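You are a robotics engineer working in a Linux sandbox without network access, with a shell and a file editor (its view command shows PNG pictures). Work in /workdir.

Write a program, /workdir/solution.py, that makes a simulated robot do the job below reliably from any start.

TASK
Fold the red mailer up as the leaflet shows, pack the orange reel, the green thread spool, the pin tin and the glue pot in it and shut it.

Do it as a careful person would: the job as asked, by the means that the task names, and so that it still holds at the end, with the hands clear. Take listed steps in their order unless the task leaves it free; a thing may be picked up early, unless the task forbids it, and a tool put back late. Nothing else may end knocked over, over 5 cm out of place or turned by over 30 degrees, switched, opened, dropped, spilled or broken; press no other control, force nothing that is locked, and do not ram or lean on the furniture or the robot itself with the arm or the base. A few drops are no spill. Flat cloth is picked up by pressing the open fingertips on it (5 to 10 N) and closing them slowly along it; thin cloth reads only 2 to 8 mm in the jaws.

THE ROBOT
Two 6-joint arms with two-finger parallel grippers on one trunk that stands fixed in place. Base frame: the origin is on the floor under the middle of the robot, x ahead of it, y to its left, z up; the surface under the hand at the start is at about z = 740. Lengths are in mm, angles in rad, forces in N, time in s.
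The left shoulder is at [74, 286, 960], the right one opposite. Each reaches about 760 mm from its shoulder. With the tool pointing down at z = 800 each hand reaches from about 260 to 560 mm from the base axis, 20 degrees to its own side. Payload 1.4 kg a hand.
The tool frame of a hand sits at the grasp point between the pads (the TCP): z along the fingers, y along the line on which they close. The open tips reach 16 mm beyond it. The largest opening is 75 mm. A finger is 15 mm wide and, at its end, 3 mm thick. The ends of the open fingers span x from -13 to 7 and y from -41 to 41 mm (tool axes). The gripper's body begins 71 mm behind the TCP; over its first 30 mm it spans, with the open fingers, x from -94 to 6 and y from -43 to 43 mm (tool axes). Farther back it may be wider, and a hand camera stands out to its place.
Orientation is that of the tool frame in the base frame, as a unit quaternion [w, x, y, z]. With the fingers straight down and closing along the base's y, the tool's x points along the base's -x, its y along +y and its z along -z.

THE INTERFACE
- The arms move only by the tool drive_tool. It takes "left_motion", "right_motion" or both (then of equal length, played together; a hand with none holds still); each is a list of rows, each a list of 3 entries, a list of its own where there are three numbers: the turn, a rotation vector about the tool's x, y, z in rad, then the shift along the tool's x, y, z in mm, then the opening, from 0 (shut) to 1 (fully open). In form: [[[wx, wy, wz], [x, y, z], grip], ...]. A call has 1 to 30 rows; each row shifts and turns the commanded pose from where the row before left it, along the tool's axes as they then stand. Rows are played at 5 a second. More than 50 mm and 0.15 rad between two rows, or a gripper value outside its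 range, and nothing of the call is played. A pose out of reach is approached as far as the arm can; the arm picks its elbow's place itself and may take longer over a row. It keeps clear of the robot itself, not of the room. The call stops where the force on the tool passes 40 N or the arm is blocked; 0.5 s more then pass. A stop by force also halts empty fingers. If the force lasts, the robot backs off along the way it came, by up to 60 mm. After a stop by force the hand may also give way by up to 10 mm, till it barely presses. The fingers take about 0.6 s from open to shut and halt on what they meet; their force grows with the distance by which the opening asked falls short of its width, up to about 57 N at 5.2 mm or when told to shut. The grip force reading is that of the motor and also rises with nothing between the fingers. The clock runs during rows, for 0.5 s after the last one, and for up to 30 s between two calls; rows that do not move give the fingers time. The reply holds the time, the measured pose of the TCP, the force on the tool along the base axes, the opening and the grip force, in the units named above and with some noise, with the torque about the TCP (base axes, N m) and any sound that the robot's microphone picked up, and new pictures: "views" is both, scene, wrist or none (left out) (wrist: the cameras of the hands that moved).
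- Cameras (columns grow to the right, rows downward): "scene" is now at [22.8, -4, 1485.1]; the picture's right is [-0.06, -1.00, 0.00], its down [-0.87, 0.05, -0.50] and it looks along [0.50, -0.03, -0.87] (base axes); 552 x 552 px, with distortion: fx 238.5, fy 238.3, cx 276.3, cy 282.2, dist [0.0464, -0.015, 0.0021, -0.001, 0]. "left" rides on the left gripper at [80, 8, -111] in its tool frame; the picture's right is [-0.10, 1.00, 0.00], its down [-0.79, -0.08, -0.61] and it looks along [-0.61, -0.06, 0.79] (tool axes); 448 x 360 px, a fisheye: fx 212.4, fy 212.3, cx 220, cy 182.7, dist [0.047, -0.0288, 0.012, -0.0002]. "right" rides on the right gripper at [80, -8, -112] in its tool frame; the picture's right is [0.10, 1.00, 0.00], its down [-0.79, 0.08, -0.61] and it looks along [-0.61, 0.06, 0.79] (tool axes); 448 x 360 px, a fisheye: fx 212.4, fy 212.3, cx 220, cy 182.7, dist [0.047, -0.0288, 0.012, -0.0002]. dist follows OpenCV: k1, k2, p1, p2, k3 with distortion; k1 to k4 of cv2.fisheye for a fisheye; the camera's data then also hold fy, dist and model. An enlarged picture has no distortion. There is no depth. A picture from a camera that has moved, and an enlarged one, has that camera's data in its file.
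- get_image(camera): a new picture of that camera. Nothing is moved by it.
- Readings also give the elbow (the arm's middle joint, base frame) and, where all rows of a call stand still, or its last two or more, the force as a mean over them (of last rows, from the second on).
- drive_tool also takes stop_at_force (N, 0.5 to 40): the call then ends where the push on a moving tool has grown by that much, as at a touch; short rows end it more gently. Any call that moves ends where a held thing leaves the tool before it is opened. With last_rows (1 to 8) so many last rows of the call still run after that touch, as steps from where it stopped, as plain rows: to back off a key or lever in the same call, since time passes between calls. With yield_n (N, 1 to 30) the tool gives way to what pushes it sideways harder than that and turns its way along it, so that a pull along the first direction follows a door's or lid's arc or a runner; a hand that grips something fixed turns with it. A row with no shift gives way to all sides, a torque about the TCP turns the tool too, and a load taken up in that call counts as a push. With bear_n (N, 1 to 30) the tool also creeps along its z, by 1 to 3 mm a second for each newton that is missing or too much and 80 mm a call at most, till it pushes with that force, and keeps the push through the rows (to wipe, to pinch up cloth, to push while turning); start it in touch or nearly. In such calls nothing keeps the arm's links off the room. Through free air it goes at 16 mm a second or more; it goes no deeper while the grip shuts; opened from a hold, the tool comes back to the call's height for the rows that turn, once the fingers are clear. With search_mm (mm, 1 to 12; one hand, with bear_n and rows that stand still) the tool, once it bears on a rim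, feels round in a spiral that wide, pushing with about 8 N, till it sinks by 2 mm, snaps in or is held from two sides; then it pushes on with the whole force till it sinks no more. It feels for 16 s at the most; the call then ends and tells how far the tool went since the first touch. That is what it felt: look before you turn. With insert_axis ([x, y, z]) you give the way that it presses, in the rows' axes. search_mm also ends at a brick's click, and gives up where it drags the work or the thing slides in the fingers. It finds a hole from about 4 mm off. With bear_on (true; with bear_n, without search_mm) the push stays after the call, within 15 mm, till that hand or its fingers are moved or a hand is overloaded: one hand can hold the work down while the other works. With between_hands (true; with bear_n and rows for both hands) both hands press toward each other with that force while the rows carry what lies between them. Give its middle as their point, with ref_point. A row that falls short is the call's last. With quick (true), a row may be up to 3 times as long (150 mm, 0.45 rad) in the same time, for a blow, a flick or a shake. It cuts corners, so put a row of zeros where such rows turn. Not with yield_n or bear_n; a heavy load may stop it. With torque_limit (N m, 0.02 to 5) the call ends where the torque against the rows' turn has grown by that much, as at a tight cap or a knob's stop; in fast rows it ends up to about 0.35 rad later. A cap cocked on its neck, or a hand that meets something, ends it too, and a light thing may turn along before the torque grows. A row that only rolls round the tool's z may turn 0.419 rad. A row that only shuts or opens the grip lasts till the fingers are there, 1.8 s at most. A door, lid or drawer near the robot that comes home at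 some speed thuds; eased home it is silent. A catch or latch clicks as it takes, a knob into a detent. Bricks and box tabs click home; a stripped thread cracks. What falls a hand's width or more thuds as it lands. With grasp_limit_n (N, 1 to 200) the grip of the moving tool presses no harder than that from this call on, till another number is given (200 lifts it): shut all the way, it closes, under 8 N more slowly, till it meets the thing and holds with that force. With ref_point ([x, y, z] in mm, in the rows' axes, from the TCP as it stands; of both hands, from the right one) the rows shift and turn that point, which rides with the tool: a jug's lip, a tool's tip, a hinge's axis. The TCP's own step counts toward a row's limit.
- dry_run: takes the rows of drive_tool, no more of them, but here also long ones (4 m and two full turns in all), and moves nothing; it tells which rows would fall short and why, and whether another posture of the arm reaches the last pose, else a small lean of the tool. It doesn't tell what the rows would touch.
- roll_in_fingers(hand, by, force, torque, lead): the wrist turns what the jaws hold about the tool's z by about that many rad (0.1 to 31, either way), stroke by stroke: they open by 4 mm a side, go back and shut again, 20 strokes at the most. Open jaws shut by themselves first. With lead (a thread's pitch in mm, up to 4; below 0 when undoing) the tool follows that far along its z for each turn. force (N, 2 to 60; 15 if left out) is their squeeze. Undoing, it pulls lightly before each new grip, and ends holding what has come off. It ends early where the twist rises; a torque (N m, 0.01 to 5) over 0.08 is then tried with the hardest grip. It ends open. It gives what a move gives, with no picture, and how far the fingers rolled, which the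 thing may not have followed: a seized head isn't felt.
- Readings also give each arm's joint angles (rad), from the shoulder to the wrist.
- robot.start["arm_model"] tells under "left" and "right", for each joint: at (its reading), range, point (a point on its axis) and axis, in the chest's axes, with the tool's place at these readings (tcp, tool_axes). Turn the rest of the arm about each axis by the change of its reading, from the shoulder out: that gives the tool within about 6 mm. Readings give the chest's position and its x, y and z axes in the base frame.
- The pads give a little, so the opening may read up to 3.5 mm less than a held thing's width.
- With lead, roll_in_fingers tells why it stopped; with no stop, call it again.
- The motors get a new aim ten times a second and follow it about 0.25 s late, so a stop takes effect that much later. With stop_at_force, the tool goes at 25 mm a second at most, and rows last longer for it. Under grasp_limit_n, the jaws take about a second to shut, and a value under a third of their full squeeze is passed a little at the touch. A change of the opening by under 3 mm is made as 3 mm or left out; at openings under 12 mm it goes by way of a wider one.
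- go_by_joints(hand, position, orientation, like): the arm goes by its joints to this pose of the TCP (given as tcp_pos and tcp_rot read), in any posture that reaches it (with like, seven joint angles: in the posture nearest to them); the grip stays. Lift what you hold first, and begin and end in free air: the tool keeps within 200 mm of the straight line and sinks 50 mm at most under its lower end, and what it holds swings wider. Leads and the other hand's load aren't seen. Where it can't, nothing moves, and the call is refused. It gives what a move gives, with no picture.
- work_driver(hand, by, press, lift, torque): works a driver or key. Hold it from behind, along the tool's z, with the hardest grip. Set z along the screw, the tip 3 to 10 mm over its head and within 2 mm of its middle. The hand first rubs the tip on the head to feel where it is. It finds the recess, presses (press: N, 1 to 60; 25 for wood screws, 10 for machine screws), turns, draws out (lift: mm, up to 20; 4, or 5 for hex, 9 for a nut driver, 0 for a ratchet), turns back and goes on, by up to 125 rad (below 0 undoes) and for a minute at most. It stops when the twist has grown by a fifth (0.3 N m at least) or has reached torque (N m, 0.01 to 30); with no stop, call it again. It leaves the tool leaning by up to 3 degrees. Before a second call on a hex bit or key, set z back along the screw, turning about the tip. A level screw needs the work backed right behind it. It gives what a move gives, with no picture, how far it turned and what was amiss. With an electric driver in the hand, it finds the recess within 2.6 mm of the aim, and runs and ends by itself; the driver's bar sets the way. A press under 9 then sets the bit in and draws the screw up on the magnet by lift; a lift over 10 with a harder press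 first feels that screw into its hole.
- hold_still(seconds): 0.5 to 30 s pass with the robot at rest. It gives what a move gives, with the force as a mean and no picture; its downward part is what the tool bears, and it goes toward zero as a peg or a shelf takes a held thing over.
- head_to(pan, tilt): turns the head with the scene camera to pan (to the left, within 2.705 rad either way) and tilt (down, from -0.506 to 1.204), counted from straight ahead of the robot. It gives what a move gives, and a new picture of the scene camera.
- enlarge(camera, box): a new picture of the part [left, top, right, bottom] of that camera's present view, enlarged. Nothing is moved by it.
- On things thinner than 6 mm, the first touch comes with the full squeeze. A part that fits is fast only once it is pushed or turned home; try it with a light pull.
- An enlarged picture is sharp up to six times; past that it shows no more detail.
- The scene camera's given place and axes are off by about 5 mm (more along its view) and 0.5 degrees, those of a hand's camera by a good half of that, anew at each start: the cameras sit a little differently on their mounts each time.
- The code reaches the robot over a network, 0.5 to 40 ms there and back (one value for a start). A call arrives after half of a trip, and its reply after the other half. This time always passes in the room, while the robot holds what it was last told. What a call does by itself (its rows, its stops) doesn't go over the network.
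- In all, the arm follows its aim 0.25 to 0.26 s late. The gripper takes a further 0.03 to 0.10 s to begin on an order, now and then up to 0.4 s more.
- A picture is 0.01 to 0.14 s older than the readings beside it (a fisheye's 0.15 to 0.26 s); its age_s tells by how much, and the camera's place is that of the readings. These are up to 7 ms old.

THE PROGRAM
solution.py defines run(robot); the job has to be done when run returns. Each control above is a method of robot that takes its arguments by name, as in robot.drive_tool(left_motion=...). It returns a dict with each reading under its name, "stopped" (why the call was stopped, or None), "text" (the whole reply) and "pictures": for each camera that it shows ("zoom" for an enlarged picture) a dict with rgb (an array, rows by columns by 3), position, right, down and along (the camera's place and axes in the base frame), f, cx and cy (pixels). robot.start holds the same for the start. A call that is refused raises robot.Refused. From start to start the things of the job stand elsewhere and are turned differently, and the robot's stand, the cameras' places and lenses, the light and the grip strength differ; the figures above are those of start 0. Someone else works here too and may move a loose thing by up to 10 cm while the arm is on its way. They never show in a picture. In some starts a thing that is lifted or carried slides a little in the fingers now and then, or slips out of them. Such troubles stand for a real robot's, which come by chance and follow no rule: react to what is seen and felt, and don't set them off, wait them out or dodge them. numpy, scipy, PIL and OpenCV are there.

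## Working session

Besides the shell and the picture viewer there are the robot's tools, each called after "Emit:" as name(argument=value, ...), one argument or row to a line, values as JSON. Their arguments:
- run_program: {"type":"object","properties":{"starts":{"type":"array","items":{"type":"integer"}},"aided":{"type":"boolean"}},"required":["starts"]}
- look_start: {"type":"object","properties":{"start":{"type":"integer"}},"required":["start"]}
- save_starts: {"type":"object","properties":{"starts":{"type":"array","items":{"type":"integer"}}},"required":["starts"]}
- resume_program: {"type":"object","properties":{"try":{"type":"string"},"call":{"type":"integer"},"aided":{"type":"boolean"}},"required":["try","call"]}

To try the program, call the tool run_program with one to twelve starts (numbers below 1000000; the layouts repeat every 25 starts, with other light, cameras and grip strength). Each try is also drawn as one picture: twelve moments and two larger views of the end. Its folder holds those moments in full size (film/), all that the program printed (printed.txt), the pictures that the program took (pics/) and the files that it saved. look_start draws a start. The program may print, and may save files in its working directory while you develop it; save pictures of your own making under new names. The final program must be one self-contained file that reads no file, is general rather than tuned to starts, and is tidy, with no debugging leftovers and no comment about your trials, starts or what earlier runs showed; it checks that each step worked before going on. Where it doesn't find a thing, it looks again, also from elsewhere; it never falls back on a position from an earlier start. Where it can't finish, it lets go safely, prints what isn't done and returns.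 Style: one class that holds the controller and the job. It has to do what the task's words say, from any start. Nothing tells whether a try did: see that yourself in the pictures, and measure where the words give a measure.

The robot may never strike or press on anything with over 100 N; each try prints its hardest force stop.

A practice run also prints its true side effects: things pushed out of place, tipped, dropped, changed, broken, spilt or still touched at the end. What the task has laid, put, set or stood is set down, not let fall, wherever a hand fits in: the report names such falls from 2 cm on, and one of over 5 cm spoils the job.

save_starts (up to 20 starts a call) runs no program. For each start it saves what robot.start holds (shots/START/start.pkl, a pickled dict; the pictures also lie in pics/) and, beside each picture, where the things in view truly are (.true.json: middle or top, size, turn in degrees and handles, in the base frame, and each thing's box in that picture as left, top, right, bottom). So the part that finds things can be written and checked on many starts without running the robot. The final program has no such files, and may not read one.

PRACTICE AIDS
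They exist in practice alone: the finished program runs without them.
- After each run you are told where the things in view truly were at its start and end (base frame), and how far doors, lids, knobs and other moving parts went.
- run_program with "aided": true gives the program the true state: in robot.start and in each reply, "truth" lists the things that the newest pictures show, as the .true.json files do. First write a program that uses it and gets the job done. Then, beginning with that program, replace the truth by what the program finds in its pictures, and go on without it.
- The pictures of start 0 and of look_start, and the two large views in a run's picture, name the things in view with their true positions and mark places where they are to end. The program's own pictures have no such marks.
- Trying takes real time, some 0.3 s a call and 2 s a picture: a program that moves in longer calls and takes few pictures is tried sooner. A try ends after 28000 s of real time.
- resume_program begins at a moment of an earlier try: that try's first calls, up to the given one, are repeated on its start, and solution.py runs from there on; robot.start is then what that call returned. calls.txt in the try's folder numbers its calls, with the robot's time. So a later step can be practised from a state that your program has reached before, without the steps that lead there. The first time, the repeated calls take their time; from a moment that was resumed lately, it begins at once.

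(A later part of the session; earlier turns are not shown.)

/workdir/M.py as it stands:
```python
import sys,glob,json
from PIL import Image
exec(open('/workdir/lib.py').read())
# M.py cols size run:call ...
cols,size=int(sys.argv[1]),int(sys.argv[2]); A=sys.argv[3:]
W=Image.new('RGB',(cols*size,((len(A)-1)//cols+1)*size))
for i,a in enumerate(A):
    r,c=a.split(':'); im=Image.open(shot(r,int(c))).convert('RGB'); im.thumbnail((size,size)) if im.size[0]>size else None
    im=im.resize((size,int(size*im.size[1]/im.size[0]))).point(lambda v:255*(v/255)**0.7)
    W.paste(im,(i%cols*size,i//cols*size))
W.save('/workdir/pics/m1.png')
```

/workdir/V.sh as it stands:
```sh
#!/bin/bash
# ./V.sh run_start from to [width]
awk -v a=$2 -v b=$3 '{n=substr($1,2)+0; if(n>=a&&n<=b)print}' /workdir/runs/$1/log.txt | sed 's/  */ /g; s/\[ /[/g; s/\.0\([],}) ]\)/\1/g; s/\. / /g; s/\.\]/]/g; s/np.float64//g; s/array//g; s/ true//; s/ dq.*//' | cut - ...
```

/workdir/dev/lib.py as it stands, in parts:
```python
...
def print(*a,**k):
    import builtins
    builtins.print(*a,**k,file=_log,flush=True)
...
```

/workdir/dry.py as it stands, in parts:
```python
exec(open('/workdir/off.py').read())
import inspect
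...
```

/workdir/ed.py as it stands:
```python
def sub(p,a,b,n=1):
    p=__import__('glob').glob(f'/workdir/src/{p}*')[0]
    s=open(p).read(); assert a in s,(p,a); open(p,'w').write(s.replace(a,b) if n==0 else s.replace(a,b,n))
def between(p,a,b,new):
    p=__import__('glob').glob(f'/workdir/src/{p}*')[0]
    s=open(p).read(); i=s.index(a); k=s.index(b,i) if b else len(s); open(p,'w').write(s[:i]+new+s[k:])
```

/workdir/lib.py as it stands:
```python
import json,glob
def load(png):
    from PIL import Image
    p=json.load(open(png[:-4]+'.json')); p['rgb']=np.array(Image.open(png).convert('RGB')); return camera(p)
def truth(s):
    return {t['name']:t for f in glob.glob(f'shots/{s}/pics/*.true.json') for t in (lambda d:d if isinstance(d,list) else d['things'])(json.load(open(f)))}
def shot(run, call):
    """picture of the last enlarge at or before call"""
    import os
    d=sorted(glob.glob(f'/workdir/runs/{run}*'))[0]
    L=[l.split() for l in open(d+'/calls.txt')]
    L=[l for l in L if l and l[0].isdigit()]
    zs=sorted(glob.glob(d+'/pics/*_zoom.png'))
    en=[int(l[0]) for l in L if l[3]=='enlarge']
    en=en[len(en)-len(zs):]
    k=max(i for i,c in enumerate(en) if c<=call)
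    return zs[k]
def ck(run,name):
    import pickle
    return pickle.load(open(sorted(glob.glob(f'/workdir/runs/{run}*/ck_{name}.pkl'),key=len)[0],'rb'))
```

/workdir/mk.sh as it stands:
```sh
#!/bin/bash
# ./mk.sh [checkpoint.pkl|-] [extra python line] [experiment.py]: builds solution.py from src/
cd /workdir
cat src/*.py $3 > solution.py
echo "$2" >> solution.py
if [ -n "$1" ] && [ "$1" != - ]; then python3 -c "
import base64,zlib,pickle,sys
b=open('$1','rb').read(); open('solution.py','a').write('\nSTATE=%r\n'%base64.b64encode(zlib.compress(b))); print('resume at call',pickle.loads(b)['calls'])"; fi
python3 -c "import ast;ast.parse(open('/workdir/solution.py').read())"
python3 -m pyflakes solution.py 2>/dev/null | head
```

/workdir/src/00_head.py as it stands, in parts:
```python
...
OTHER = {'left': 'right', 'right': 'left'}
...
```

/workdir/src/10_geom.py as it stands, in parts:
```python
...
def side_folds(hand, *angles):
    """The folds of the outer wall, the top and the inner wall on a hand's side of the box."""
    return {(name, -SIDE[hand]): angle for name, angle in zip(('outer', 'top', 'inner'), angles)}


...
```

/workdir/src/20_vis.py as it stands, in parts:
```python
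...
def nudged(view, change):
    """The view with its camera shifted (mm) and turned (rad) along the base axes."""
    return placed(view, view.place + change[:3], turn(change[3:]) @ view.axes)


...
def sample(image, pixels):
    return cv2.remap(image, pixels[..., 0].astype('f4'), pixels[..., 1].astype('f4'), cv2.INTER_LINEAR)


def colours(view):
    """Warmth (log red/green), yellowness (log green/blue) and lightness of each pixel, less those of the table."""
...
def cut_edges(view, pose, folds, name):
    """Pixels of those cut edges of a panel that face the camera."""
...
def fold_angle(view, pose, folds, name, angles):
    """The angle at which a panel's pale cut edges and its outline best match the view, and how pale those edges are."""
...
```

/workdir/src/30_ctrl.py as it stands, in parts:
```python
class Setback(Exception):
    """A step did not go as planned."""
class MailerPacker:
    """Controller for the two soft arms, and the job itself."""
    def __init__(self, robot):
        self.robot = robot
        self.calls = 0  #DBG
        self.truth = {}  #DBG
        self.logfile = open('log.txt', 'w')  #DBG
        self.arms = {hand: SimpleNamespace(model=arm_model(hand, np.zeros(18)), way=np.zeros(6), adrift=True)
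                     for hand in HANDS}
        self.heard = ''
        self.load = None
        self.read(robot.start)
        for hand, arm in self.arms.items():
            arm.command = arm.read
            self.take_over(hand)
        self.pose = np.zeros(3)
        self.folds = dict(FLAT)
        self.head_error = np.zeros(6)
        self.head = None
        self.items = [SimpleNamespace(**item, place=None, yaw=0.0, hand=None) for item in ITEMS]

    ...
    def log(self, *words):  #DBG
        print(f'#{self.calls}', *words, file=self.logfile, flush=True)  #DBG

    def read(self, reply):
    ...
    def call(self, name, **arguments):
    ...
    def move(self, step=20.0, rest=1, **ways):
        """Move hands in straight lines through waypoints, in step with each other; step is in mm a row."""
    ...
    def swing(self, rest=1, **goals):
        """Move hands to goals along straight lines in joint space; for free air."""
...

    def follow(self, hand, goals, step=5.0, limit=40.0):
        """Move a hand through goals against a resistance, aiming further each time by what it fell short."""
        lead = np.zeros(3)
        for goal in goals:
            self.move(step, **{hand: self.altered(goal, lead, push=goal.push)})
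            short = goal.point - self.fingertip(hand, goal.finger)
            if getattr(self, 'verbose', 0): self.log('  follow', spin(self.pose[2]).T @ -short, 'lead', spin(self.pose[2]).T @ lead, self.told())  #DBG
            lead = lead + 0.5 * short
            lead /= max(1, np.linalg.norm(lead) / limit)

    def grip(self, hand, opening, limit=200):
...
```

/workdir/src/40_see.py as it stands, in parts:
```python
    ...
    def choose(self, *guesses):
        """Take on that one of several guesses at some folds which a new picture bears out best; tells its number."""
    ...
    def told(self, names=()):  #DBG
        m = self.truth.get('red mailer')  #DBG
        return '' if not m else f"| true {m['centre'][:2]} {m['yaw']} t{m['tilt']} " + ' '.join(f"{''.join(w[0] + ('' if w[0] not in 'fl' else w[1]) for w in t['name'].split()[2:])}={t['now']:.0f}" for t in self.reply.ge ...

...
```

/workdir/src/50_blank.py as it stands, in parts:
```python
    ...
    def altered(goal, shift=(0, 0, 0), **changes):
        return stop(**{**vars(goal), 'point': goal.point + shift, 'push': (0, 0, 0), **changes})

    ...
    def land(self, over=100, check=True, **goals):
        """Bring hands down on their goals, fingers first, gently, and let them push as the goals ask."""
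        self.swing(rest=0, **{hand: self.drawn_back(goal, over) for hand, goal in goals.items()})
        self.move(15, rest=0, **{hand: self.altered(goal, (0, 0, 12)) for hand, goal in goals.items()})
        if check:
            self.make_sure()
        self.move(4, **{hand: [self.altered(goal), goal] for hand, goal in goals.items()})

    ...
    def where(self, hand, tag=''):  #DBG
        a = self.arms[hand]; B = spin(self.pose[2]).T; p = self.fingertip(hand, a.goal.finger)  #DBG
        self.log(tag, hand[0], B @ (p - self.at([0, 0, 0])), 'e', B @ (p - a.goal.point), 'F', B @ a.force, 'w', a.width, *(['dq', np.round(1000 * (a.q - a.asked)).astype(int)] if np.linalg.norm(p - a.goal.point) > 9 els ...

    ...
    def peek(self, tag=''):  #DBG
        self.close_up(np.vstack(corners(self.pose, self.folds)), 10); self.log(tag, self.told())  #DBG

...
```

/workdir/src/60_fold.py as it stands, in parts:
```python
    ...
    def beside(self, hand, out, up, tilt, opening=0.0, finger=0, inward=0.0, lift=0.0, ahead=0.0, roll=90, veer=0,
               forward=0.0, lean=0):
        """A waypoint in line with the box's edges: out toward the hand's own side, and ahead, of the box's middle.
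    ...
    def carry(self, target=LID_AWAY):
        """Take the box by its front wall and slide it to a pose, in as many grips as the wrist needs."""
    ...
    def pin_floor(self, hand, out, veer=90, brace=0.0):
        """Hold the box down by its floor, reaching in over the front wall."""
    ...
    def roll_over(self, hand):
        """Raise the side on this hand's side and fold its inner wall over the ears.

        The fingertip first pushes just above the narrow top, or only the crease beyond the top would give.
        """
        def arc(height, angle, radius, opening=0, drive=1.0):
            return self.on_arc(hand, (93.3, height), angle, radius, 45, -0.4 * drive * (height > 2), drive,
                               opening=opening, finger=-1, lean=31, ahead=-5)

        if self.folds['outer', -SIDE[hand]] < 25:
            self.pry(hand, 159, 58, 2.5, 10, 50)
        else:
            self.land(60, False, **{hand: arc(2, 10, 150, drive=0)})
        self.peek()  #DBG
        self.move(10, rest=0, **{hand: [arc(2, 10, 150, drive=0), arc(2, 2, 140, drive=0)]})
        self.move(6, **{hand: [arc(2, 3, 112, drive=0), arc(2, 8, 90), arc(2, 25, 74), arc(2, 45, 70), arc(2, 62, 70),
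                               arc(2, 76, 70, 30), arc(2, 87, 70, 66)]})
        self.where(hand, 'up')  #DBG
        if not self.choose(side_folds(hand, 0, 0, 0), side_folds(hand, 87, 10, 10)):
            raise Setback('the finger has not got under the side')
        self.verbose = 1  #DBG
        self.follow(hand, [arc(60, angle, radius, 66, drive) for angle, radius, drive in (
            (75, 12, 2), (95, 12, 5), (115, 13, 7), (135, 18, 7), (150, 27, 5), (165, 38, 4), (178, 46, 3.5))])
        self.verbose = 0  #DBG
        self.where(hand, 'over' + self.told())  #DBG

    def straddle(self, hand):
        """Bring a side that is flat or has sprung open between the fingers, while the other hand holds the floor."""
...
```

```bash
cd /workdir && cat > /tmp/e1.py <<'EOF'
exec(open('/workdir/ed.py').read())
between('60', "        else:\n            self.land(60, False, **{hand: arc(2, 10, 150, drive=0)})", "        self.where(hand, 'over' + self.told())  #DBG\n\n    def straddle", '''        else:
            self.land(60, False, **{hand: arc(2, 10, 150, 0)})
        self.peek()  #DBG
        self.verbose = 1  #DBG
        lead = self.follow(hand, [arc(2, *way) for way in (
            (10, 150, 0), (2, 145, 0), (2, 135, 0), (3, 112, 0), (8, 90, 1), (25, 74, 1), (45, 71, 1), (62, 71, 1),
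            (76, 71, 1, 30), (87, 71, 1, 66))], 8)
        self.where(hand, 'up')  #DBG
        if not self.choose(side_folds(hand, 0, 0, 0), side_folds(hand, 87, 10, 10)):
            raise Setback('the finger has not got under the side')
        self.follow(hand, [arc(60, *way, 66) for way in (
            (95, 13, 5), (115, 14, 7), (135, 18, 7), (150, 27, 5), (165, 38, 4), (178, 46, 3.5))], lead=lead)
        self.verbose = 0  #DBG
''')
sub('60', "def arc(height, angle, radius, opening=0, drive=1.0):", "def arc(height, angle, radius, drive, opening=0):")
between('30', "    def follow(self", "        for goal in goals:\n            self.move(step, **{hand: self.altered(goal, lead", '''    def follow(self, hand, goals, step=5.0, lead=np.zeros(3)):
        """Move a hand through goals against a resistance, aiming further each time by what it fell short."""
''')
sub('30', "            lead /= max(1, np.linalg.norm(lead) / limit)\n", "            lead /= max(1, np.linalg.norm(lead) / 40)\n        return lead\n")
EOF
python3 /tmp/e1.py; grep -n "follow(" src/*.py | grep limit; ./V.sh 080_start108 186 225 200;  echo; ./V.sh 080_start108 226 400 200 | grep -v "survey.*{}"
```

```text
#186 pry 53 54.8| [398, 26] -177 t0 frw=54 l [25.2 -89.2 45.9] e [0.2 5.5 2.3] F [1.1 -6.6 -2.5] w 24.2
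#190 pressed l [27.2 -22.2 26.2] e [2.2 -6.4 2.6] F [4.2 -10 16.7] w 0.0
#191 | [398, 26] -177 t0 frw=147 rfre=-28 lefre=-28
#194 crush 156| [402, 10] -178 t0 frw=150 rfre=-34 lefre=-34 l [23 -6.5 24.3] e [-2 2.4 16.4] F [2.8 -5.1 9.4] w 0
#195 crush 157| [402, 10] -178 t0 frw=150 rfre=-36 lefre=-36 l [22.8 -6.3 23.4] e [-2.2 2.5 15.6] F [0.9 -3.6 10.2] w 0
#196 crush 158| [402, 10] -178 t0 frw=151 rfre=-39 lefre=-39 l [23 -6.2 22.2] e [-2 2.7 14.4] F [2.5 -3.8 13.5] w 0
#197 crush 159| [402, 10] -178 t0 frw=153 rfre=-43 lefre=-43 l [23.4 -5.8 21.2] e [-1.6 3 13.3] F [3.1 -2.9 14.1] w 0
#198 crush 161| [402, 10] -178 t0 frw=155 rfre=-50 lefre=-50 l [23.5 -5.5 19.1] e [-1.5 3.4 11.3] F [2.1 -1.3 16.7] w 0
#199 crush 164| [402, 10] -178 t0 frw=158 rfre=-60 lefre=-60 l [24.2 -4.6 16.8] e [-0.8 4.3 8.9] F [-0 -0.6 18.4] w 0
#200 alone l [23.3 -11.3 17.2] e [-1.7 3.2 -3.5] F [-1.7 1.2 10 ] w 0.0
#201 survey [402.6 9.6 -177.4] {('front ear', 1): -28, ('front ear', -1): -52} 208 0.92 0.014 | [402, 10] -178 t0 frw=157 rfre=-64 lefre=-64
#201 !! margin ['right'] -0.07
#202 !! margin ['right'] -0.01
#212 | [404, 13] -175 t0 bw=141 frw=93 tfl=17 rbe=-10 lebe=-10
#213 crush 149| [404, 13] -175 t0 bw=147 frw=93 tfl=17 rbe=-21 lebe=-21 r [1.7 8.2 31.4] e [1.7 2.3 23.1] F [4.6 7.2 18.1] w 0
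#214 crush 152| [404, 13] -175 t0 bw=149 frw=93 tfl=17 rbe=-28 lebe=-28 r [1.9 7 28.4] e [1.9 1.1 20.2] F [7.6 7.1 20.5] w 0
#215 crush 153| [404, 13] -175 t0 bw=151 frw=93 tfl=17 rbe=-35 lebe=-35 r [2.6 6.7 26.9] e [2.6 0.8 18.7] F [6.5 5 20.3] w 0
#216 crush 156| [404, 13] -175 t0 bw=153 li=-4 frw=93 tfl=17 rbe=-43 lebe=-43 r [2.3 6 24.9] e [2.3 0.1 16.7] F [3.4 4.8 21 ] w 0
#217 crush 159| [404, 13] -175 t0 bw=156 li=-7 frw=85 tfl=18 rbe=-55 lebe=-55 r [2.6 4.5 21.9] e [2.6 -1.4 13.7] F [4.6 3.8 20.7] w 0
#218 crush 164| [404, 13] -175 t0 bw=161 li=-12 frw=80 tfl=18 rbe=-70 lebe=-70 r [2.7 3.6 17.1] e [2.7 -2.3 8.9] F [1.4 2.6 21.5] w 0
#223 choose 0 [31071, 3594, 3464, -3264] | [403, 10] -175 t0 
#224 survey [402.6 2.5 -177.2] {'back': 102, 'front': 78, ('front ear', 1): -29, ('front ear', -1): 7, ('back ear', 1): 6, ('back ear', -1): -22} 135 0.65 0.04 | [403, 10] -175 t0 
#224 == walls | [403, 10] -175 t0 
#225 survey [403.3 2.5 -177.2] {'back': 103} 123 0.64 0.043 | [403, 10] -175 t0 

#230 gripped l [2.4 -52.2 29.1] e [1.6 4.3 -0.9] F [0.6 -1.5 4.3] w 2.2
#231 | [403, -2] -177 t0 frw=90 lefre=-33 rfre=-33 bw=91 lebe=-34
#236 survey [410 -3.6 -109.2] {'back': 89} 247 0.94 0.046 | [409, -3] -109 t0 lefre=-33
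#242 gripped l [3.6 -56.5 27.7] e [3.5 -0.1 -2.3] F [-1.7 0 4 ] w 2.2
#243 | [410, -3] -109 t0 frw=90 rfre=-33 bw=90 lefre=-33 rbe=-34
#248 survey [412.1 0.5 -89.9] {'back': 88} 258 0.94 0.044 | [411, 1] -90 t0 lefre=-33
#254 hold l [-27.9 2.8 1.7] e [2.1 -7.2 -1.3] F [-0.2 -2.8 24.1] w 0.0
#270 ear r [56.7 43.9 20.6] e [-0 4.2 1.9] F [2.8 -5.3 4.6] w 0.0
#271 | [412, 1] -90 t0 rbe=164 frw=90 bw=80 lefre=-33 lebe=-34 rfre=-33
#272 left| [412, 1] -90 t0 frw=90 bw=80 lefre=-33 lebe=-34 rbe=86 r [218.2 34.5 77.6] e [0.2 0.6 -2.4] F [-1.4 -0.9 -3.7] w 0.0
#287 ear r [57.4 -41.2 17.5] e [-0.7 -4.4 -2.3] F [1.2 5.3 -3.2] w 0.0
#288 | [412, 1] -90 t0 rfre=167 frw=85 bw=80 rbe=86 lebe=-34 lefre=-33
#289 left| [412, 1] -90 t0 frw=85 bw=80 lebe=-34 lefre=-33 rfre=90 rbe=86 r [217.6 -34.4 80 ] e [-0.5 -0.5 0 ] F [-4.4 -4.9 1.4] w 0.0
#295 survey [412.4 0.7 -90 ] {'back': 79} 269 0.91 0.035 | [412, 1] -90 t0 lefre=-33
#295 gauge front 86 0.68
#295 gauge ('front ear', 1) 91 0.66
#295 gauge ('back ear', 1) 86.5 0.34
#295 == ears1 | [412, 1] -90 t0 lefre=-33
#296 survey [412.5 0.8 -90 ] {'back': 79} 273 0.92 0.037 | [412, 1] -90 t0 lefre=-33
#302 hold r [31.6 5.5 0.1] e [1.6 -4.5 -2.9] F [-0.2 -1.7 22.8] w 0.0
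#318 ear l [-56.3 45.3 22.8] e [2.7 7.1 3.8] F [-3 -4.6 4.4] w 0.0
#319 | [412, 1] -90 t0 lebe=166 bw=78 frw=85 rfre=90 rbe=86
#320 left| [412, 1] -90 t0 bw=78 frw=85 rfre=90 rbe=86 lebe=86 l [-214.2 35.8 80.1] e [3.8 1.9 0.1] F [1.1 -0.9 -5.2] w 0.0
#335 ear l [-58.8 -39.9 17.6] e [-1.7 8.3 -2.7] F [-1.8 6.5 -5 ] w 0.0
#336 | [412, 1] -90 t0 lefre=139 bw=78 rbe=86 lebe=86 frw=34 rfre=90
#337 left| [412, 1] -90 t0 bw=78 rbe=86 frw=63 rfre=90 lebe=86 l [-213.6 -32.2 80.2] e [4.4 1.8 0.2] F [4.2 -5 2.5] w 0.0
#343 survey [411.3 -0.3 -90 ] {'back': 77} 285 0.92 0.028 | [411, 0] -90 t0 
#343 gauge front 84.5 0.07
#343 gauge ('front ear', -1) 67 0.32
#343 gauge ('back ear', -1) 86.5 0.28
#343 == failed | [411, 0] -90 t0 
#344 survey [411.3 -0.3 -90 ] {'back': 77} 287 0.95 0.029 | [411, 0] -90 t0 
#350 hold r [29.7 2.9 -0.1] e [-0.3 -7.1 -3.1] F [-2 -0.7 24.6] w 0.0
#366 ear l [-60.8 -39.8 11.7] e [-5.3 1.1 -13.6] F [-3 6.3 -7.6] w 0
#367 | [411, 0] -90 t0 lefre=148 bw=78 rbe=86 frw=46 lebe=86 rfre=90
#368 left| [411, 0] -90 t0 bw=78 frw=63 rbe=86 rfre=90 lebe=86 lefre=83 l [-213.5 -31.4 80.5] e [4.6 2.5 0.5] F [4.3 -5.3 1.1] w 0.0
#374 survey [411 -1 -90] {'back': 77} 296 0.97 0.026 | [411, 0] -90 t0 
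#374 gauge front 92 0.07
#374 gauge ('front ear', -1) 71.5 0.41
#374 gauge ('back ear', -1) 86.5 0.27
#374 == failed | [411, 0] -90 t0 
#375 survey [410.9 -1.2 -90 ] {'back': 77} 294 0.96 0.028 | [411, 0] -90 t0 
#381 hold r [31.1 4.4 0.4] e [1.1 -5.6 -2.6] F [-2.6 -1.7 24.6] w 0.0
#397 ear l [-61.3 -39.6 13.8] e [-3.6 1.1 -9 ] F [-2.8 6.7 -5.9] w 0
#398 | [411, 0] -90 t0 lefre=147 bw=78 rbe=86 frw=44 lebe=86 rfre=90
#399 left| [411, 0] -90 t0 bw=78 frw=63 rbe=86 rfre=90 lebe=86 lefre=84 l [-212.6 -31.8 78.7] e [5.4 2.1 -1.3] F [4.8 -4.5 1.9] w 0.0
```

```bash
cd /workdir && cat > ears.py <<'EOF'
import re,glob,sys
for d in sorted(sum([glob.glob(f'/workdir/runs/{a}*') for a in sys.argv[1:]],[])):
    L=open(d+'/log.txt').read().split('\n'); line=''
    for i,l in enumerate(L):
        m=re.match(r'#(\d+) ear ([lr]) \[(.*?)\] e \[(.*?)\] F \[(.*?)\]',l)
        if not m: continue
        p,e,F=[[float(v) for v in m[k].split()] for k in (3,4,5)]
        h='r' if m[2]=='r' else 'le'
        st=[{k:int(v) for k,v in re.findall(r'(\w+)=(-?\d+)',x)} for x in L[i+1:i+3]]
        w,ear=('frw',h+'fre') if p[1]<0 else ('bw',h+'be')
        line+=f"| {ear} {st[0].get(ear)}>{st[1].get(ear)} w{st[0].get(w)}>{st[1].get(w)} e{e[0]:.0f},{e[1]:.0f},{e[2]:.0f} "
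    print(d[14:].replace('_start','.'),line)
EOF
python3 ears.py 079 080; python3 M.py 3 430 080_start108:288 080_start108:336 080_start108:367
```

```text
079.101 | rbe 156>82 w71>71 e0,11,6 | rfre 168>90 w82>82 e1,-2,-2 | rbe 155>85 w71>71 e1,10,5 | lebe 154>81 w71>71 e2,6,2 | lefre 165>89 w82>82 e2,-4,-4 | lebe 152>85 w71>71 e2,7,4 
079.102 | rbe 164>86 w74>74 e-0,7,8 | rfre 166>89 w83>83 e-0,-4,-0 | lebe 161>84 w74>74 e-1,5,4 | lefre 165>89 w82>82 e0,-7,-4 
079.105 | rbe 161>84 w73>73 e1,4,5 | rfre 165>89 w82>82 e1,-8,-1 | lebe 159>83 w72>72 e0,7,8 | lefre 165>89 w81>81 e0,-4,1 
079.106 | rbe 161>84 w73>73 e-0,7,3 | rfre 164>88 w83>83 e-0,-4,-4 | lebe 162>84 w75>75 e-3,9,3 | lefre 166>90 w83>83 e-2,-2,-2 
079.109 | rbe 162>84 w72>72 e2,6,8 | rfre 164>88 w82>82 e1,-6,1 | lebe 159>82 w73>73 e2,4,2 | lefre 163>88 w82>82 e1,-4,-2 
079.111 | rbe 158>83 w74>74 e0,6,6 | rfre 166>90 w83>83 e1,-4,-1 | lebe 162>85 w74>74 e1,4,6 | lefre 166>89 w84>84 e1,-8,-1 
079.114 
079.116 | rbe 158>83 w72>72 e3,10,7 | rfre 163>88 w83>83 e3,-1,-1 | lebe 160>84 w74>74 e-0,7,6 | lefre 166>89 w84>84 e-0,-3,0 
079.117 | rbe 163>85 w72>72 e-0,6,7 | rfre 165>89 w84>84 e-0,-7,-2 | lebe 166>87 w74>74 e-0,5,5 | lefre 166>90 w85>85 e1,-5,-2 
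079.118 | rbe 159>84 w73>73 e1,6,7 | rfre 165>89 w84>84 e2,-4,0 | lebe 163>85 w73>73 e-2,8,4 | lefre 164>88 w85>85 e-2,-4,-4 
079.121 | rbe 161>84 w74>74 e0,6,8 | rfre 164>89 w82>82 e0,-5,-1 | lebe 161>84 w73>73 e0,7,6 | lefre 165>89 w82>82 e1,-5,-2 
079.123 
080.103 
080.104 | rbe 163>86 w80>80 e3,9,6 | rfre 162>88 w82>82 e1,1,2 | lebe 163>85 w77>77 e0,6,5 | lefre 168>90 w83>83 e1,-5,-1 
080.107 | rbe 168>88 w80>80 e-0,6,6 | rfre 164>88 w84>84 e-0,-5,-0 | lebe 164>86 w77>77 e-1,11,8 | lefre 165>89 w83>83 e-1,-3,-1 
080.108 | rbe 164>86 w80>80 e-0,4,2 | rfre 167>90 w85>85 e-1,-4,-2 | lebe 166>86 w78>78 e3,7,4 | lefre 139>None w34>63 e-2,8,-3 | lefre 148>83 w46>63 e-5,1,-14 | lefre 147>84 w44>63 e-4,1,-9 | lefre 148>86 w47>63 e-6,0,-11 
080.110 | rbe 162>85 w80>80 e2,8,6 | rfre 165>90 w83>83 e2,-1,-1 | lebe 162>84 w77>77 e0,8,7 | lefre 164>89 w83>83 e1,-2,-0 
080.112 
080.113 | rbe 162>85 w80>80 e-3,6,6 | rfre 167>90 w82>82 e-2,-5,-2 | lebe 165>86 w78>78 e2,6,7 | lefre 166>90 w83>83 e2,-8,-1 
080.114 | rbe 164>86 w79>79 e-1,6,4 | rfre 165>89 w83>83 e-0,-6,-4 | lebe 159>85 w78>78 e-3,5,6 | lefre 167>90 w82>82 e-2,-6,2 
080.115 | rbe 161>84 w80>80 e1,3,6 | rfre 165>89 w82>82 e-0,-6,-1 | lebe 162>84 w77>77 e0,7,6 | lefre 165>88 w82>82 e0,-5,-2 
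080.119 | rbe 164>86 w80>80 e2,7,6 | rfre 160>90 w76>76 e2,2,-1 | lebe 159>83 w77>77 e1,6,5 | lefre 167>89 w82>82 e2,-7,-2 
080.120 | rbe 164>86 w80>80 e-0,6,6 | rfre 168>90 w83>82 e-1,-6,0 | lebe 160>84 w78>78 e0,7,4 | lefre 167>91 w83>83 e-0,-2,-2 
080.122 | rbe 168>88 w80>80 e-2,5,4 | rfre 160>87 w83>83 e-0,-2,0 | lebe 162>86 w76>76 e2,4,4 | lefre 167>90 w83>83 e0,-9,-3 
```

View /workdir/pics/m1.png

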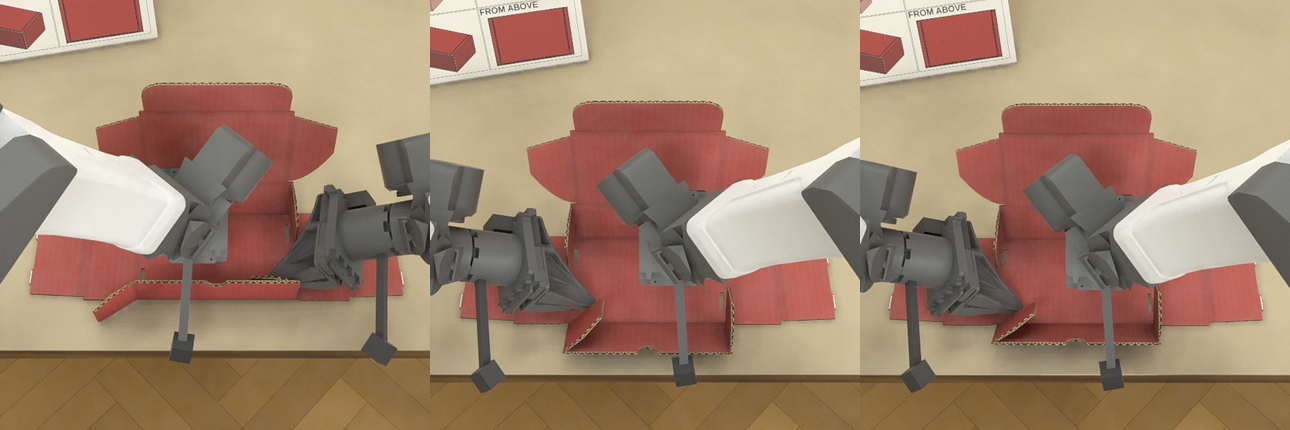

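```bash
cd /workdir && ./mk.sh runs/080_start108/ck_ears1.pkl "LAST='ears'; ONCE=1; MailerPacker.verbose=1"
```

```text
resume at call 295
```

Emit:
resume_program(
  try="080_start108",
  call=295,
  aided=true,
)

```text
start 108: the program ran to its end; ended at 587 s after 48 calls; force stops 0; side effects: none; picture: runs/084_start108/film.png
truly, at the start (base frame, mm): red mailer middle [436.0, 107.0, 741.0], turned -90.0 degrees; orange reel middle [599.0, 316.0, 748.0], turned -169.0 degrees; red mailer inside top [440.0, 107.0, 743.0], turned -90.0 degrees; green thread spool middle [366.0, 457.0, 753.0], turned 88.0 degrees; pin tin middle [590.0, -193.0, 748.0], turned 52.0 degrees; glue pot middle [357.0, -196.0, 753.0], turned 10.0 degrees; red mailer right front ear middle [351.0, -8.0, 741.0], turned to -0.0 degrees (shut 90.0, open 0.0); red mailer right inner wall middle [436.0, -82.0, 741.0], turned to 0.0 degrees (shut 90.0, open 0.0); red mailer right wall top middle [436.0, -49.0, 741.0], turned to 0.0 degrees (shut 90.0, open 0.0); red mailer left front ear middle [351.0, 221.0, 741.0], turned to -0.0 degrees (shut 90.0, open 0.0); red mailer right outer wall middle [436.0, -16.0, 741.0], turned to -0.0 degrees (shut 90.0, open 0.0); red mailer left outer wall middle [435.0, 230.0, 741.0], turned to -0.0 degrees (shut 90.0, open 0.0); red mailer front wall middle [350.0, 106.0, 741.0], turned to 0.0 degrees (shut 90.0, open 0.0); red mailer left wall top middle [435.0, 262.0, 741.0], turned to 0.0 degrees (shut 90.0, open 0.0); red mailer left inner wall middle [435.0, 295.0, 741.0], turned to 0.0 degrees (shut 90.0, open 0.0); red mailer right back ear middle [520.0, -8.0, 741.0], turned to 0.0 degrees (shut 90.0, open 0.0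)
truly, at the end (base frame, mm): red mailer middle [411.0, 0.0, 741.0], turned -90.0 degrees; orange reel middle [443.0, 381.0, 748.0], turned -170.0 degrees; red mailer inside top [415.0, 0.0, 743.0], turned -90.0 degrees; green thread spool middle [366.0, 457.0, 753.0], turned 88.0 degrees; pin tin middle [521.0, -408.0, 748.0], turned 88.0 degrees; glue pot middle [409.0, -403.0, 753.0], turned -35.0 degrees; red mailer right inner wall middle [410.0, -188.0, 742.0], turned to -0.0 degrees (shut 90.0, open 0.0); red mailer left inner wall middle [412.0, 188.0, 742.0], turned to -0.1 degrees (shut 90.0, open 0.0); red mailer right wall top middle [410.0, -156.0, 742.0], turned to 0.0 degrees (shut 90.0, open 0.0); red mailer left wall top middle [412.0, 156.0, 742.0], turned to -0.1 degrees (shut 90.0, open 0.0)
truly, parts that move: red mailer right front ear turns from 90 (shut) to 0 (open) degrees: -0 at the start, -64.2 to 166.6 on the way, 89.6 at the end; red mailer right inner wall turns from 90 (shut) to 0 (open) degrees: 0 at the start, -0.2 to 0 on the way, -0 at the end; red mailer right wall top turns from 90 (shut) to 0 (open) degrees: 0 at the start, -0.2 to 0 on the way, 0 at the end; red mailer left front ear turns from 90 (shut) to 0 (open) degrees: -0 at the start, -64.2 to 164.6 on the way, 89.3 at the end; red mailer right outer wall turns from 90 (shut) to 0 (open) degrees: -0 at the start, -0.2 to 0.9 on the way, 0 at the end; red mailer left outer wall turns from 90 (shut) to 0 (open) degrees: -0 at the start, -0 to 0.5 on the way, 0.2 at the end; red mailer front wall turns from 90 (shut) to 0 (open) degrees: 0 at the start, -0.1 to 157.8 on the way, 85.6 at the end; red mailer left wall top turns from 90 (shut) to 0 (open) degrees: 0 at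 the start, -0.1 to 0.2 on the way, -0.1 at the end
```

```bash
cd /workdir && ./V.sh 084_start108 295 600 200
```

```text
#296 survey [412.5 0.7 -90 ] {'back': 79} 274 0.93 0.035 | [412, 1] -90 t0 lefre=-33
#299 survey [412.5 0.7 -90 ] {} 212 0.91 0.045 | [412, 1] -90 t0 frw=85 rfre=90 rbe=86 bw=80 tfl=18 lefre=-33
#302 hold r [32.3 4.8 0.4] e [2.3 -5.2 -2.6] F [-1.5 -0.5 23.3] w 0.0
#303 survey [412.5 0.7 -90 ] {} 228 0.92 0.037 | [412, 1] -90 t0 bw=80 frw=85 rfre=90 rbe=86 lebe=-34
#307 follow [-6 7.4 -2.6] lead [0 0 0] | [412, 1] -90 t0 lebe=-14 bw=92 frw=85 rbe=86 rfre=90
#308 follow [1.5 -1.3 -1.5] lead [3 -3.7 1.3] | [412, 1] -90 t0 lebe=10 bw=92 frw=85 rbe=86 rfre=90
#309 follow [3.7 -7.5 -1.9] lead [2.3 -3 2 ] | [412, 1] -90 t0 lebe=29 bw=92 frw=85 rbe=86 rfre=90
#310 follow [1.5 -4.3 -0.9] lead [0.4 0.7 3 ] | [412, 1] -90 t0 lebe=42 bw=92 frw=85 rbe=86 rfre=90
#311 follow [2.7 -3.4 -1.5] lead [-0.3 2.9 3.4] | [412, 1] -90 t0 lebe=62 bw=92 frw=85 rbe=86 rfre=90 lefre=-33
#312 follow [1.2 2.9 2.3] lead [-1.6 4.6 4.2] | [412, 1] -90 t0 lebe=78 bw=92 frw=85 rbe=86 rfre=90 lefre=-33
#313 follow [0.7 1.9 0.9] lead [-2.2 3.2 3.1] | [412, 1] -90 t0 lebe=99 bw=92 frw=85 rbe=86 rfre=90 lefre=-33
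#314 follow [1.4 4.7 3 ] lead [-2.6 2.2 2.6] | [412, 1] -90 t0 lebe=120 bw=87 frw=85 rbe=86 rfre=90 lefre=-33
#315 follow [-0.1 3.9 2 ] lead [-3.3 -0.2 1.1] | [412, 1] -90 t0 lebe=133 bw=83 frw=85 rbe=86 rfre=90 lefre=-33
#316 follow [-0.6 3.8 2 ] lead [-3.2 -2.1 0.1] | [412, 1] -90 t0 lebe=147 bw=80 frw=85 rfre=90 rbe=86 lefre=-33
#317 follow [-1.2 2.8 2.2] lead [-2.9 -4 -0.9] | [412, 1] -90 t0 lebe=156 bw=79 frw=85 rfre=90 rbe=86 lefre=-33
#318 follow [0 1.3 0.6] lead [-2.3 -5.4 -2 ] | [412, 1] -90 t0 lebe=165 bw=79 frw=85 rfre=90 rbe=86
#318 ear l [-56.6 44.3 21.6] e [2.4 6.7 2.6] F [-2.5 -4.6 3.4] w 0.0
#319 | [412, 1] -90 t0 lebe=165 bw=79 frw=85 rfre=90 rbe=86
#320 left| [412, 1] -90 t0 bw=79 frw=85 rfre=90 rbe=86 lebe=86 l [-214.5 36.9 80.3] e [3.5 2.9 0.3] F [3 -0.7 -3.8] w 0.0
#324 follow [-1.4 -23.9 2.8] lead [0 0 0] | [412, 1] -90 t0 lefre=-22 bw=79 frw=76 rbe=86 rfre=90
#325 follow [2.9 12.3 -1.4] lead [0.7 12 -1.4] | [412, 1] -90 t0 lefre=24 bw=79 frw=85 rfre=90 rbe=86 lebe=86
#326 follow [4 10.8 0.2] lead [-0.7 5.8 -0.7] | [412, 1] -90 t0 lefre=33 bw=79 frw=86 rfre=90 rbe=86 lebe=86
#327 follow [0.5 3.9 -2.6] lead [-2.7 0.4 -0.8] | [412, 1] -90 t0 lefre=38 frw=88 bw=79 rfre=90 rbe=86 lebe=86
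#328 follow [-2.5 6.7 -0.3] lead [-3 -1.5 0.5] | [412, 1] -90 t0 lefre=54 frw=88 bw=79 rfre=90 rbe=86 lebe=86
#329 follow [0.1 -0.6 -0.5] lead [-1.7 -4.9 0.6] | [412, 1] -90 t0 lefre=72 frw=88 lebe=86 bw=79 rfre=90 rbe=86
#330 follow [-0.5 -4.3 -1.8] lead [-1.7 -4.6 0.9] | [412, 1] -90 t0 lefre=94 lebe=86 frw=88 bw=79 rfre=90 rbe=86
#331 follow [1 -1.1 0.4] lead [-1.5 -2.4 1.8] | [412, 1] -90 t0 lefre=120 lebe=86 frw=88 bw=79 rfre=90 rbe=86
#332 follow [-0.2 -3.2 0.1] lead [-2 -1.8 1.6] | [412, 1] -90 t0 lefre=139 bw=79 frw=86 lebe=86 rfre=90 rbe=86
#333 follow [0.5 -2.3 -0.1] lead [-1.9 -0.2 1.5] | [412, 1] -90 t0 lefre=154 bw=79 frw=86 rfre=90 rbe=86 lebe=86
#334 follow [-0.9 -2.4 -0.2] lead [-2.2 0.9 1.6] | [412, 1] -90 t0 lefre=162 bw=79 frw=86 rfre=90 rbe=86 lebe=86
#335 follow [-0.4 -1.2 0.4] lead [-1.7 2.2 1.7] | [412, 1] -90 t0 lefre=165 bw=79 frw=86 rfre=90 rbe=86 lebe=86
#335 ear l [-58.1 -41.9 18.4] e [1.3 -3.4 -1.2] F [-1.5 4.8 -4.8] w 0.0
#336 | [412, 1] -90 t0 lefre=165 bw=79 frw=86 rfre=90 rbe=86 lebe=86
#337 left| [412, 1] -90 t0 bw=79 frw=86 rfre=90 rbe=86 lefre=89 lebe=86 l [-212.4 -32.6 79.2] e [5.6 1.3 -0.8] F [4.4 -4.7 0.9] w 0.0
#343 survey [411.7 -0.4 -90 ] {'back': 78} 297 0.96 0.033 | [411, 0] -90 t0 
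#343 gauge front 87.5 0.71
#343 gauge ('front ear', -1) 91 0.61
#343 gauge ('back ear', -1) 86.5 0.31
#343 == ears | [411, 0] -90 t0 
```

```bash
cd /workdir && cat > ex/ear.py <<'EOF'

def _t(self, hand):
    def goal(end, angle, radius, drive=0.0, up=18.0):
        cos, sin = np.cos(np.radians(angle)), np.sin(np.radians(angle))
        return self.beside(hand, 90 + radius * cos, up, 57, inward=drive * sin, forward=-end * drive * cos,
                           ahead=end * (56.5 - radius * sin), veer=np.clip(angle, *((35, 42) if end > 0 else (0, 10))))
    self.carry()
    self.pin_floor(OTHER[hand], 30)
    end = -1
    self.swing(rest=0, **{hand: goal(end, -20, 130, up=70)})
    self.move(15, **{hand: [goal(end, -45, 90), goal(end, -62, 78)]})
    self.where(hand, 'a' + self.told())
    self.move(7, **{hand: goal(end, -64, 70)})
    self.where(hand, 'b'); self.peek()
    for a, r, u in ((-61, 62, 16), (-57, 55, 14), (-52, 48, 12), (-45, 42, 11)):
        self.move(5, rest=2, **{hand: goal(end, a, r, 0, u)})
        self.where(hand, 'c'); self.peek()
    self.call('get_image', camera=hand)
    self.call('enlarge', camera='scene', box=[180, 270, 280, 370])
MailerPacker.turn_ears = _t
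MailerPacker.ears_are_in = lambda self, hand: True
EOF
./mk.sh runs/080_start108/ck_ears1.pkl "LAST='ears'; ONCE=1" ex/ear.py
```

```text
resume at call 295
```

Emit:
resume_program(
  try="080_start108",
  call=295,
  aided=true,
)

```text
start 108: the program ran to its end; ended at 531 s after 22 calls; force stops 0; side effects: kit box is still touched; kit box left front ear is still touched; picture: runs/085_start108/film.png
truly, at the start (base frame, mm): red mailer middle [436.0, 107.0, 741.0], turned -90.0 degrees; orange reel middle [599.0, 316.0, 748.0], turned -169.0 degrees; red mailer inside top [440.0, 107.0, 743.0], turned -90.0 degrees; green thread spool middle [366.0, 457.0, 753.0], turned 88.0 degrees; pin tin middle [590.0, -193.0, 748.0], turned 52.0 degrees; glue pot middle [357.0, -196.0, 753.0], turned 10.0 degrees; red mailer right front ear middle [351.0, -8.0, 741.0], turned to -0.0 degrees (shut 90.0, open 0.0); red mailer right inner wall middle [436.0, -82.0, 741.0], turned to 0.0 degrees (shut 90.0, open 0.0); red mailer right wall top middle [436.0, -49.0, 741.0], turned to 0.0 degrees (shut 90.0, open 0.0); red mailer left front ear middle [351.0, 221.0, 741.0], turned to -0.0 degrees (shut 90.0, open 0.0); red mailer right outer wall middle [436.0, -16.0, 741.0], turned to -0.0 degrees (shut 90.0, open 0.0); red mailer left outer wall middle [435.0, 230.0, 741.0], turned to -0.0 degrees (shut 90.0, open 0.0); red mailer front wall middle [350.0, 106.0, 741.0], turned to 0.0 degrees (shut 90.0, open 0.0); red mailer left wall top middle [435.0, 262.0, 741.0], turned to 0.0 degrees (shut 90.0, open 0.0); red mailer left inner wall middle [435.0, 295.0, 741.0], turned to 0.0 degrees (shut 90.0, open 0.0); red mailer right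 back ear middle [520.0, -8.0, 741.0], turned to 0.0 degrees (shut 90.0, open 0.0)
truly, at the end (base frame, mm): red mailer middle [412.0, 1.0, 741.0], turned -90.0 degrees; green thread spool middle [366.0, 457.0, 753.0], turned 88.0 degrees; pin tin middle [521.0, -408.0, 748.0], turned 88.0 degrees; glue pot middle [409.0, -403.0, 753.0], turned -35.0 degrees; red mailer left front ear middle [340.0, 114.0, 767.0], turned to -24.6 degrees (shut 90.0, open 0.0); red mailer back wall middle [474.0, 1.0, 771.0], turned to 80.0 degrees (shut 90.0, open 0.0); red mailer front wall middle [349.0, 2.0, 770.0], turned to 77.3 degrees (shut 90.0, open 0.0); red mailer right back ear middle [449.0, -90.0, 774.0], turned to 86.2 degrees (shut 90.0, open 0.0); red mailer right front ear middle [373.0, -89.0, 774.0], turned to 89.7 degrees (shut 90.0, open 0.0); red mailer right outer wall middle [412.0, -122.0, 741.0], turned to 0.0 degrees (shut 90.0, open 0.0); red mailer left outer wall middle [412.0, 124.0, 742.0], turned to 0.2 degrees (shut 90.0, open 0.0); red mailer left wall top middle [412.0, 157.0, 742.0], turned to -0.1 degrees (shut 90.0, open 0.0); red mailer left inner wall middle [413.0, 189.0, 742.0], turned to -0.1 degrees (shut 90.0, open 0.0); red mailer lid middle [488.0, 1.0, 854.0], turned to -0.1 degrees (shut 90.0, open 0.0); red mailer right wall top middle [411.0, -155.0, 742.0], turned to 0.0 degrees (shut 90.0, open 0.0); red mailer right lid wing middle [488.0, -103.0, 855.0], turned to 0.1 degrees (shut 90.0, open 0.0)
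truly, parts that move: red mailer right front ear turns from 90 (shut) to 0 (open) degrees: -0 at the start, -0 to 89.7 on the way, 89.7 at the end; red mailer right inner wall turns from 90 (shut) to 0 (open) degrees: 0 at the start, 0 to 0 on the way, -0 at the end; red mailer right wall top turns from 90 (shut) to 0 (open) degrees: 0 at the start, 0 to 0 on the way, 0 at the end; red mailer left front ear turns from 90 (shut) to 0 (open) degrees: -0 at the start, -33 to -0 on the way, -24.6 at the end; red mailer right outer wall turns from 90 (shut) to 0 (open) degrees: -0 at the start, -0 to -0 on the way, 0 at the end; red mailer left outer wall turns from 90 (shut) to 0 (open) degrees: -0 at the start, -0 to 0.2 on the way, 0.2 at the end; red mailer front wall turns from 90 (shut) to 0 (open) degrees: 0 at the start, 0 to 84.6 on the way, 77.3 at the end; red mailer left wall top turns from 90 (shut) to 0 (open) degrees: 0 at the start, -0.1 to 0 on the way, -0.1 at the end
```

```bash
cd /workdir && ./V.sh 085_start108 295 600 200; ls runs/085_start108/pics | tail
```

```text
#296 survey [412.5 0.7 -90 ] {'back': 79} 274 0.92 0.035 | [412, 1] -90 t0 lefre=-33
#299 survey [412.5 0.7 -90 ] {} 210 0.91 0.045 | [412, 1] -90 t0 frw=85 rfre=90 rbe=86 bw=80 tfl=18 lefre=-33
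#302 hold r [33.5 3 -0.2] e [3.5 -7 -3.2] F [-0.3 -1.6 23.6] w 0.0
#303 survey [412.5 0.7 -90 ] {} 229 0.92 0.036 | [412, 1] -90 t0 frw=85 bw=80 rfre=90 rbe=86 lebe=-34
#305 a| [412, 1] -90 t0 lefre=-33 frw=85 bw=80 rfre=90 rbe=86 l [-125.3 -126.4 16.7] e [1.3 -1 -1.3] F [-3.6 2.1 -4.7] w 0.0
#306 b l [-119.7 -115 17.1] e [1 4.4 -0.9] F [-1.9 -2.8 4.4] w 0.0
#307 | [412, 1] -90 t0 lefre=-33 frw=85 bw=80 rfre=90 rbe=86
#308 c l [-119.5 -112.4 16 ] e [0.6 -1.7 -0 ] F [-0.3 -5.7 5.2] w 0.0
#309 | [412, 1] -90 t0 lefre=-33 bw=80 frw=83 rfre=90 rbe=86
#310 c l [-119.9 -113.4 15 ] e [0.1 -10.8 1 ] F [-1.1 -7 6.1] w 0
#311 | [412, 1] -90 t0 lefre=-32 bw=80 frw=81 rfre=90 rbe=86
#312 c l [-120.3 -113.7 14.1] e [-0.7 -19.4 2.1] F [-1.5 -7.3 7.9] w 0
#313 | [412, 1] -90 t0 lefre=-32 bw=80 frw=79 rbe=86 rfre=90
#314 c l [-121.7 -109.4 13.9] e [-2 -23.2 2.9] F [-3.5 -9.5 8.4] w 0
#315 | [412, 1] -90 t0 lefre=-25 bw=80 frw=77 rbe=86 rfre=90
#317 == ears | [412, 1] -90 t0 lefre=-25 bw=80 frw=77 rbe=86 rfre=90
358_zoom.json
358_zoom.png
360_zoom.json
360_zoom.png
362_zoom.json
362_zoom.png
363_left.json
363_left.png
364_zoom.json
364_zoom.png
```

```bash
cd /workdir && python3 -c "
from PIL import Image
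W=Image.new('RGB',(1300,640))
a=Image.open('runs/085_start108/pics/358_zoom.png'); print(a.size)
W.paste(Image.open('runs/085_start108/pics/364_zoom.png').resize((640,640)).point(lambda v:255*(v/255)**0.7),(0,0))
W.paste(Image.open('runs/085_start108/pics/363_left.png').resize((650,522)).point(lambda v:255*(v/255)**0.7),(650,0))
W.save('pics/m1.png')"
```

```text
(552, 552)
```

View /workdir/pics/m1.png

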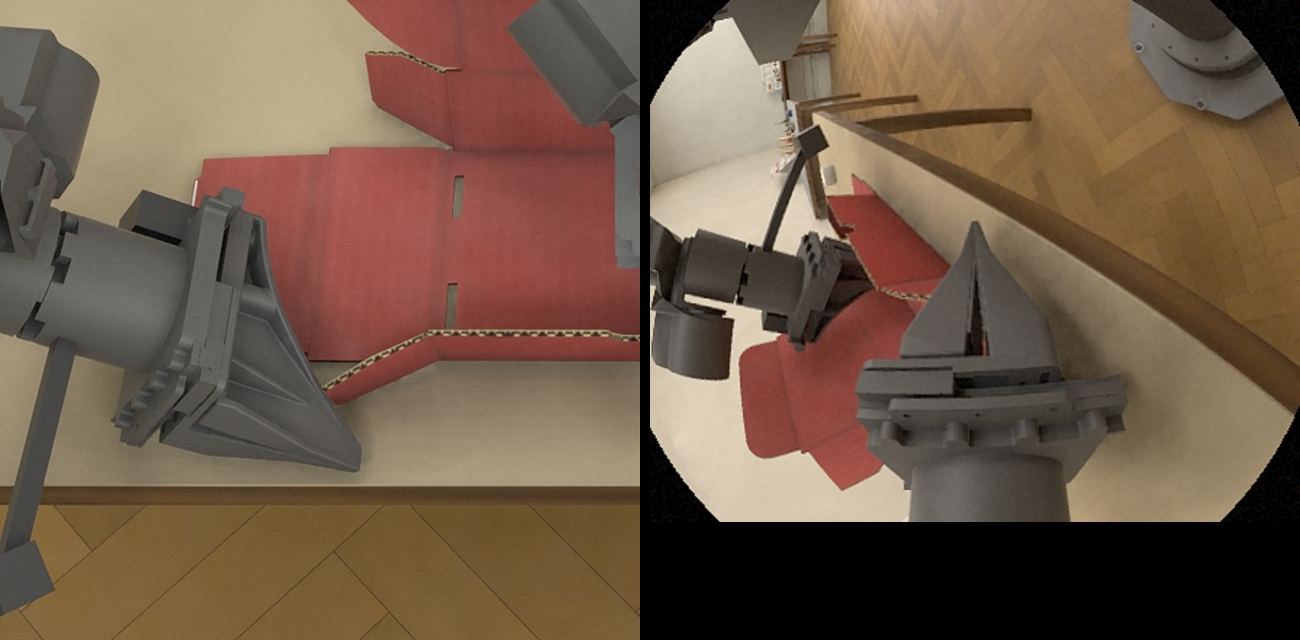

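```bash
cd /workdir && cat off.py lib.py | head -70
```

```text
import glob
exec(''.join(open(f).read() for f in sorted(glob.glob('/workdir/src/*.py'))))
import json,glob
def load(png):
    from PIL import Image
    p=json.load(open(png[:-4]+'.json')); p['rgb']=np.array(Image.open(png).convert('RGB')); return camera(p)
def truth(s):
    return {t['name']:t for f in glob.glob(f'shots/{s}/pics/*.true.json') for t in (lambda d:d if isinstance(d,list) else d['things'])(json.load(open(f)))}
def shot(run, call):
    """picture of the last enlarge at or before call"""
    import os
    d=sorted(glob.glob(f'/workdir/runs/{run}*'))[0]
    L=[l.split() for l in open(d+'/calls.txt')]
    L=[l for l in L if l and l[0].isdigit()]
    zs=sorted(glob.glob(d+'/pics/*_zoom.png'))
    en=[int(l[0]) for l in L if l[3]=='enlarge']
    en=en[len(en)-len(zs):]
    k=max(i for i,c in enumerate(en) if c<=call)
    return zs[k]
def ck(run,name):
    import pickle
    return pickle.load(open(sorted(glob.glob(f'/workdir/runs/{run}*/ck_{name}.pkl'),key=len)[0],'rb'))
```

```bash
cd /workdir && cat > /tmp/g.py <<'EOF'
exec(open('/workdir/off.py').read()); exec(open('/workdir/lib.py').read())
st=ck('080_start108','ears1')
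for call,pose in ((295,(412.4,0.7,-90)),(343,(411.3,-0.3,-90)),(374,(411,-1,-90)),(405,(411,-1,-90))):
    v=colours(nudged(load(shot('080_start108',call)),st['head_error']))
    folds={**st['folds'],('front ear',-1):88 if call>300 else -33,('back ear',-1):88 if call>300 else -33}
    print(call, fold_angle(v,np.array(pose),folds,'front',np.arange(35,105,1.5)))
    lines = cv2.morphologyEx(v.tones @ np.array([1, -0.5, 0], 'f4'), cv2.MORPH_BLACKHAT, np.ones((13, 13), 'u1'))
    print([ (a,round(float(sample(lines, cut_edges(v, np.array(pose), {**folds,'front':a}, 'front')[None]).mean()),2)) for a in range(50,96,2)])
EOF
python3 /tmp/g.py; python3 M.py 3 430 080_start108:295 080_start108:343 080_start108:374
```

```text
295 (np.float64(86.0), np.float32(0.67727053))
[(50, 0.01), (52, 0.01), (54, 0.01), (56, 0.01), (58, 0.01), (60, 0.01), (62, 0.02), (64, 0.01), (66, 0.01), (68, 0.02), (70, 0.02), (72, 0.02), (74, 0.02), (76, 0.02), (78, 0.01), (80, 0.01), (82, 0.05), (84, 0.43), (86, 0.68), (88, 0.38), (90, 0.1), (92, 0.07), (94, 0.07)]
343 (np.float64(84.5), np.float32(0.07153591))
[(50, 0.01), (52, 0.01), (54, 0.01), (56, 0.01), (58, 0.01), (60, 0.02), (62, 0.02), (64, 0.01), (66, 0.01), (68, 0.01), (70, 0.03), (72, 0.03), (74, 0.02), (76, 0.02), (78, 0.03), (80, 0.04), (82, 0.07), (84, 0.07), (86, 0.07), (88, 0.07), (90, 0.07), (92, 0.06), (94, 0.06)]
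374 (np.float64(96.5), np.float32(0.06788823))
[(50, 0.01), (52, 0.01), (54, 0.01), (56, 0.01), (58, 0.01), (60, 0.01), (62, 0.01), (64, 0.01), (66, 0.02), (68, 0.02), (70, 0.03), (72, 0.03), (74, 0.03), (76, 0.03), (78, 0.03), (80, 0.05), (82, 0.07), (84, 0.06), (86, 0.07), (88, 0.07), (90, 0.07), (92, 0.07), (94, 0.07)]
405 (np.float64(87.5), np.float32(0.06782493))
[(50, 0.01), (52, 0.01), (54, 0.01), (56, 0.01), (58, 0.01), (60, 0.02), (62, 0.02), (64, 0.01), (66, 0.01), (68, 0.02), (70, 0.04), (72, 0.04), (74, 0.03), (76, 0.03), (78, 0.03), (80, 0.05), (82, 0.07), (84, 0.07), (86, 0.07), (88, 0.07), (90, 0.06), (92, 0.06), (94, 0.06)]
```

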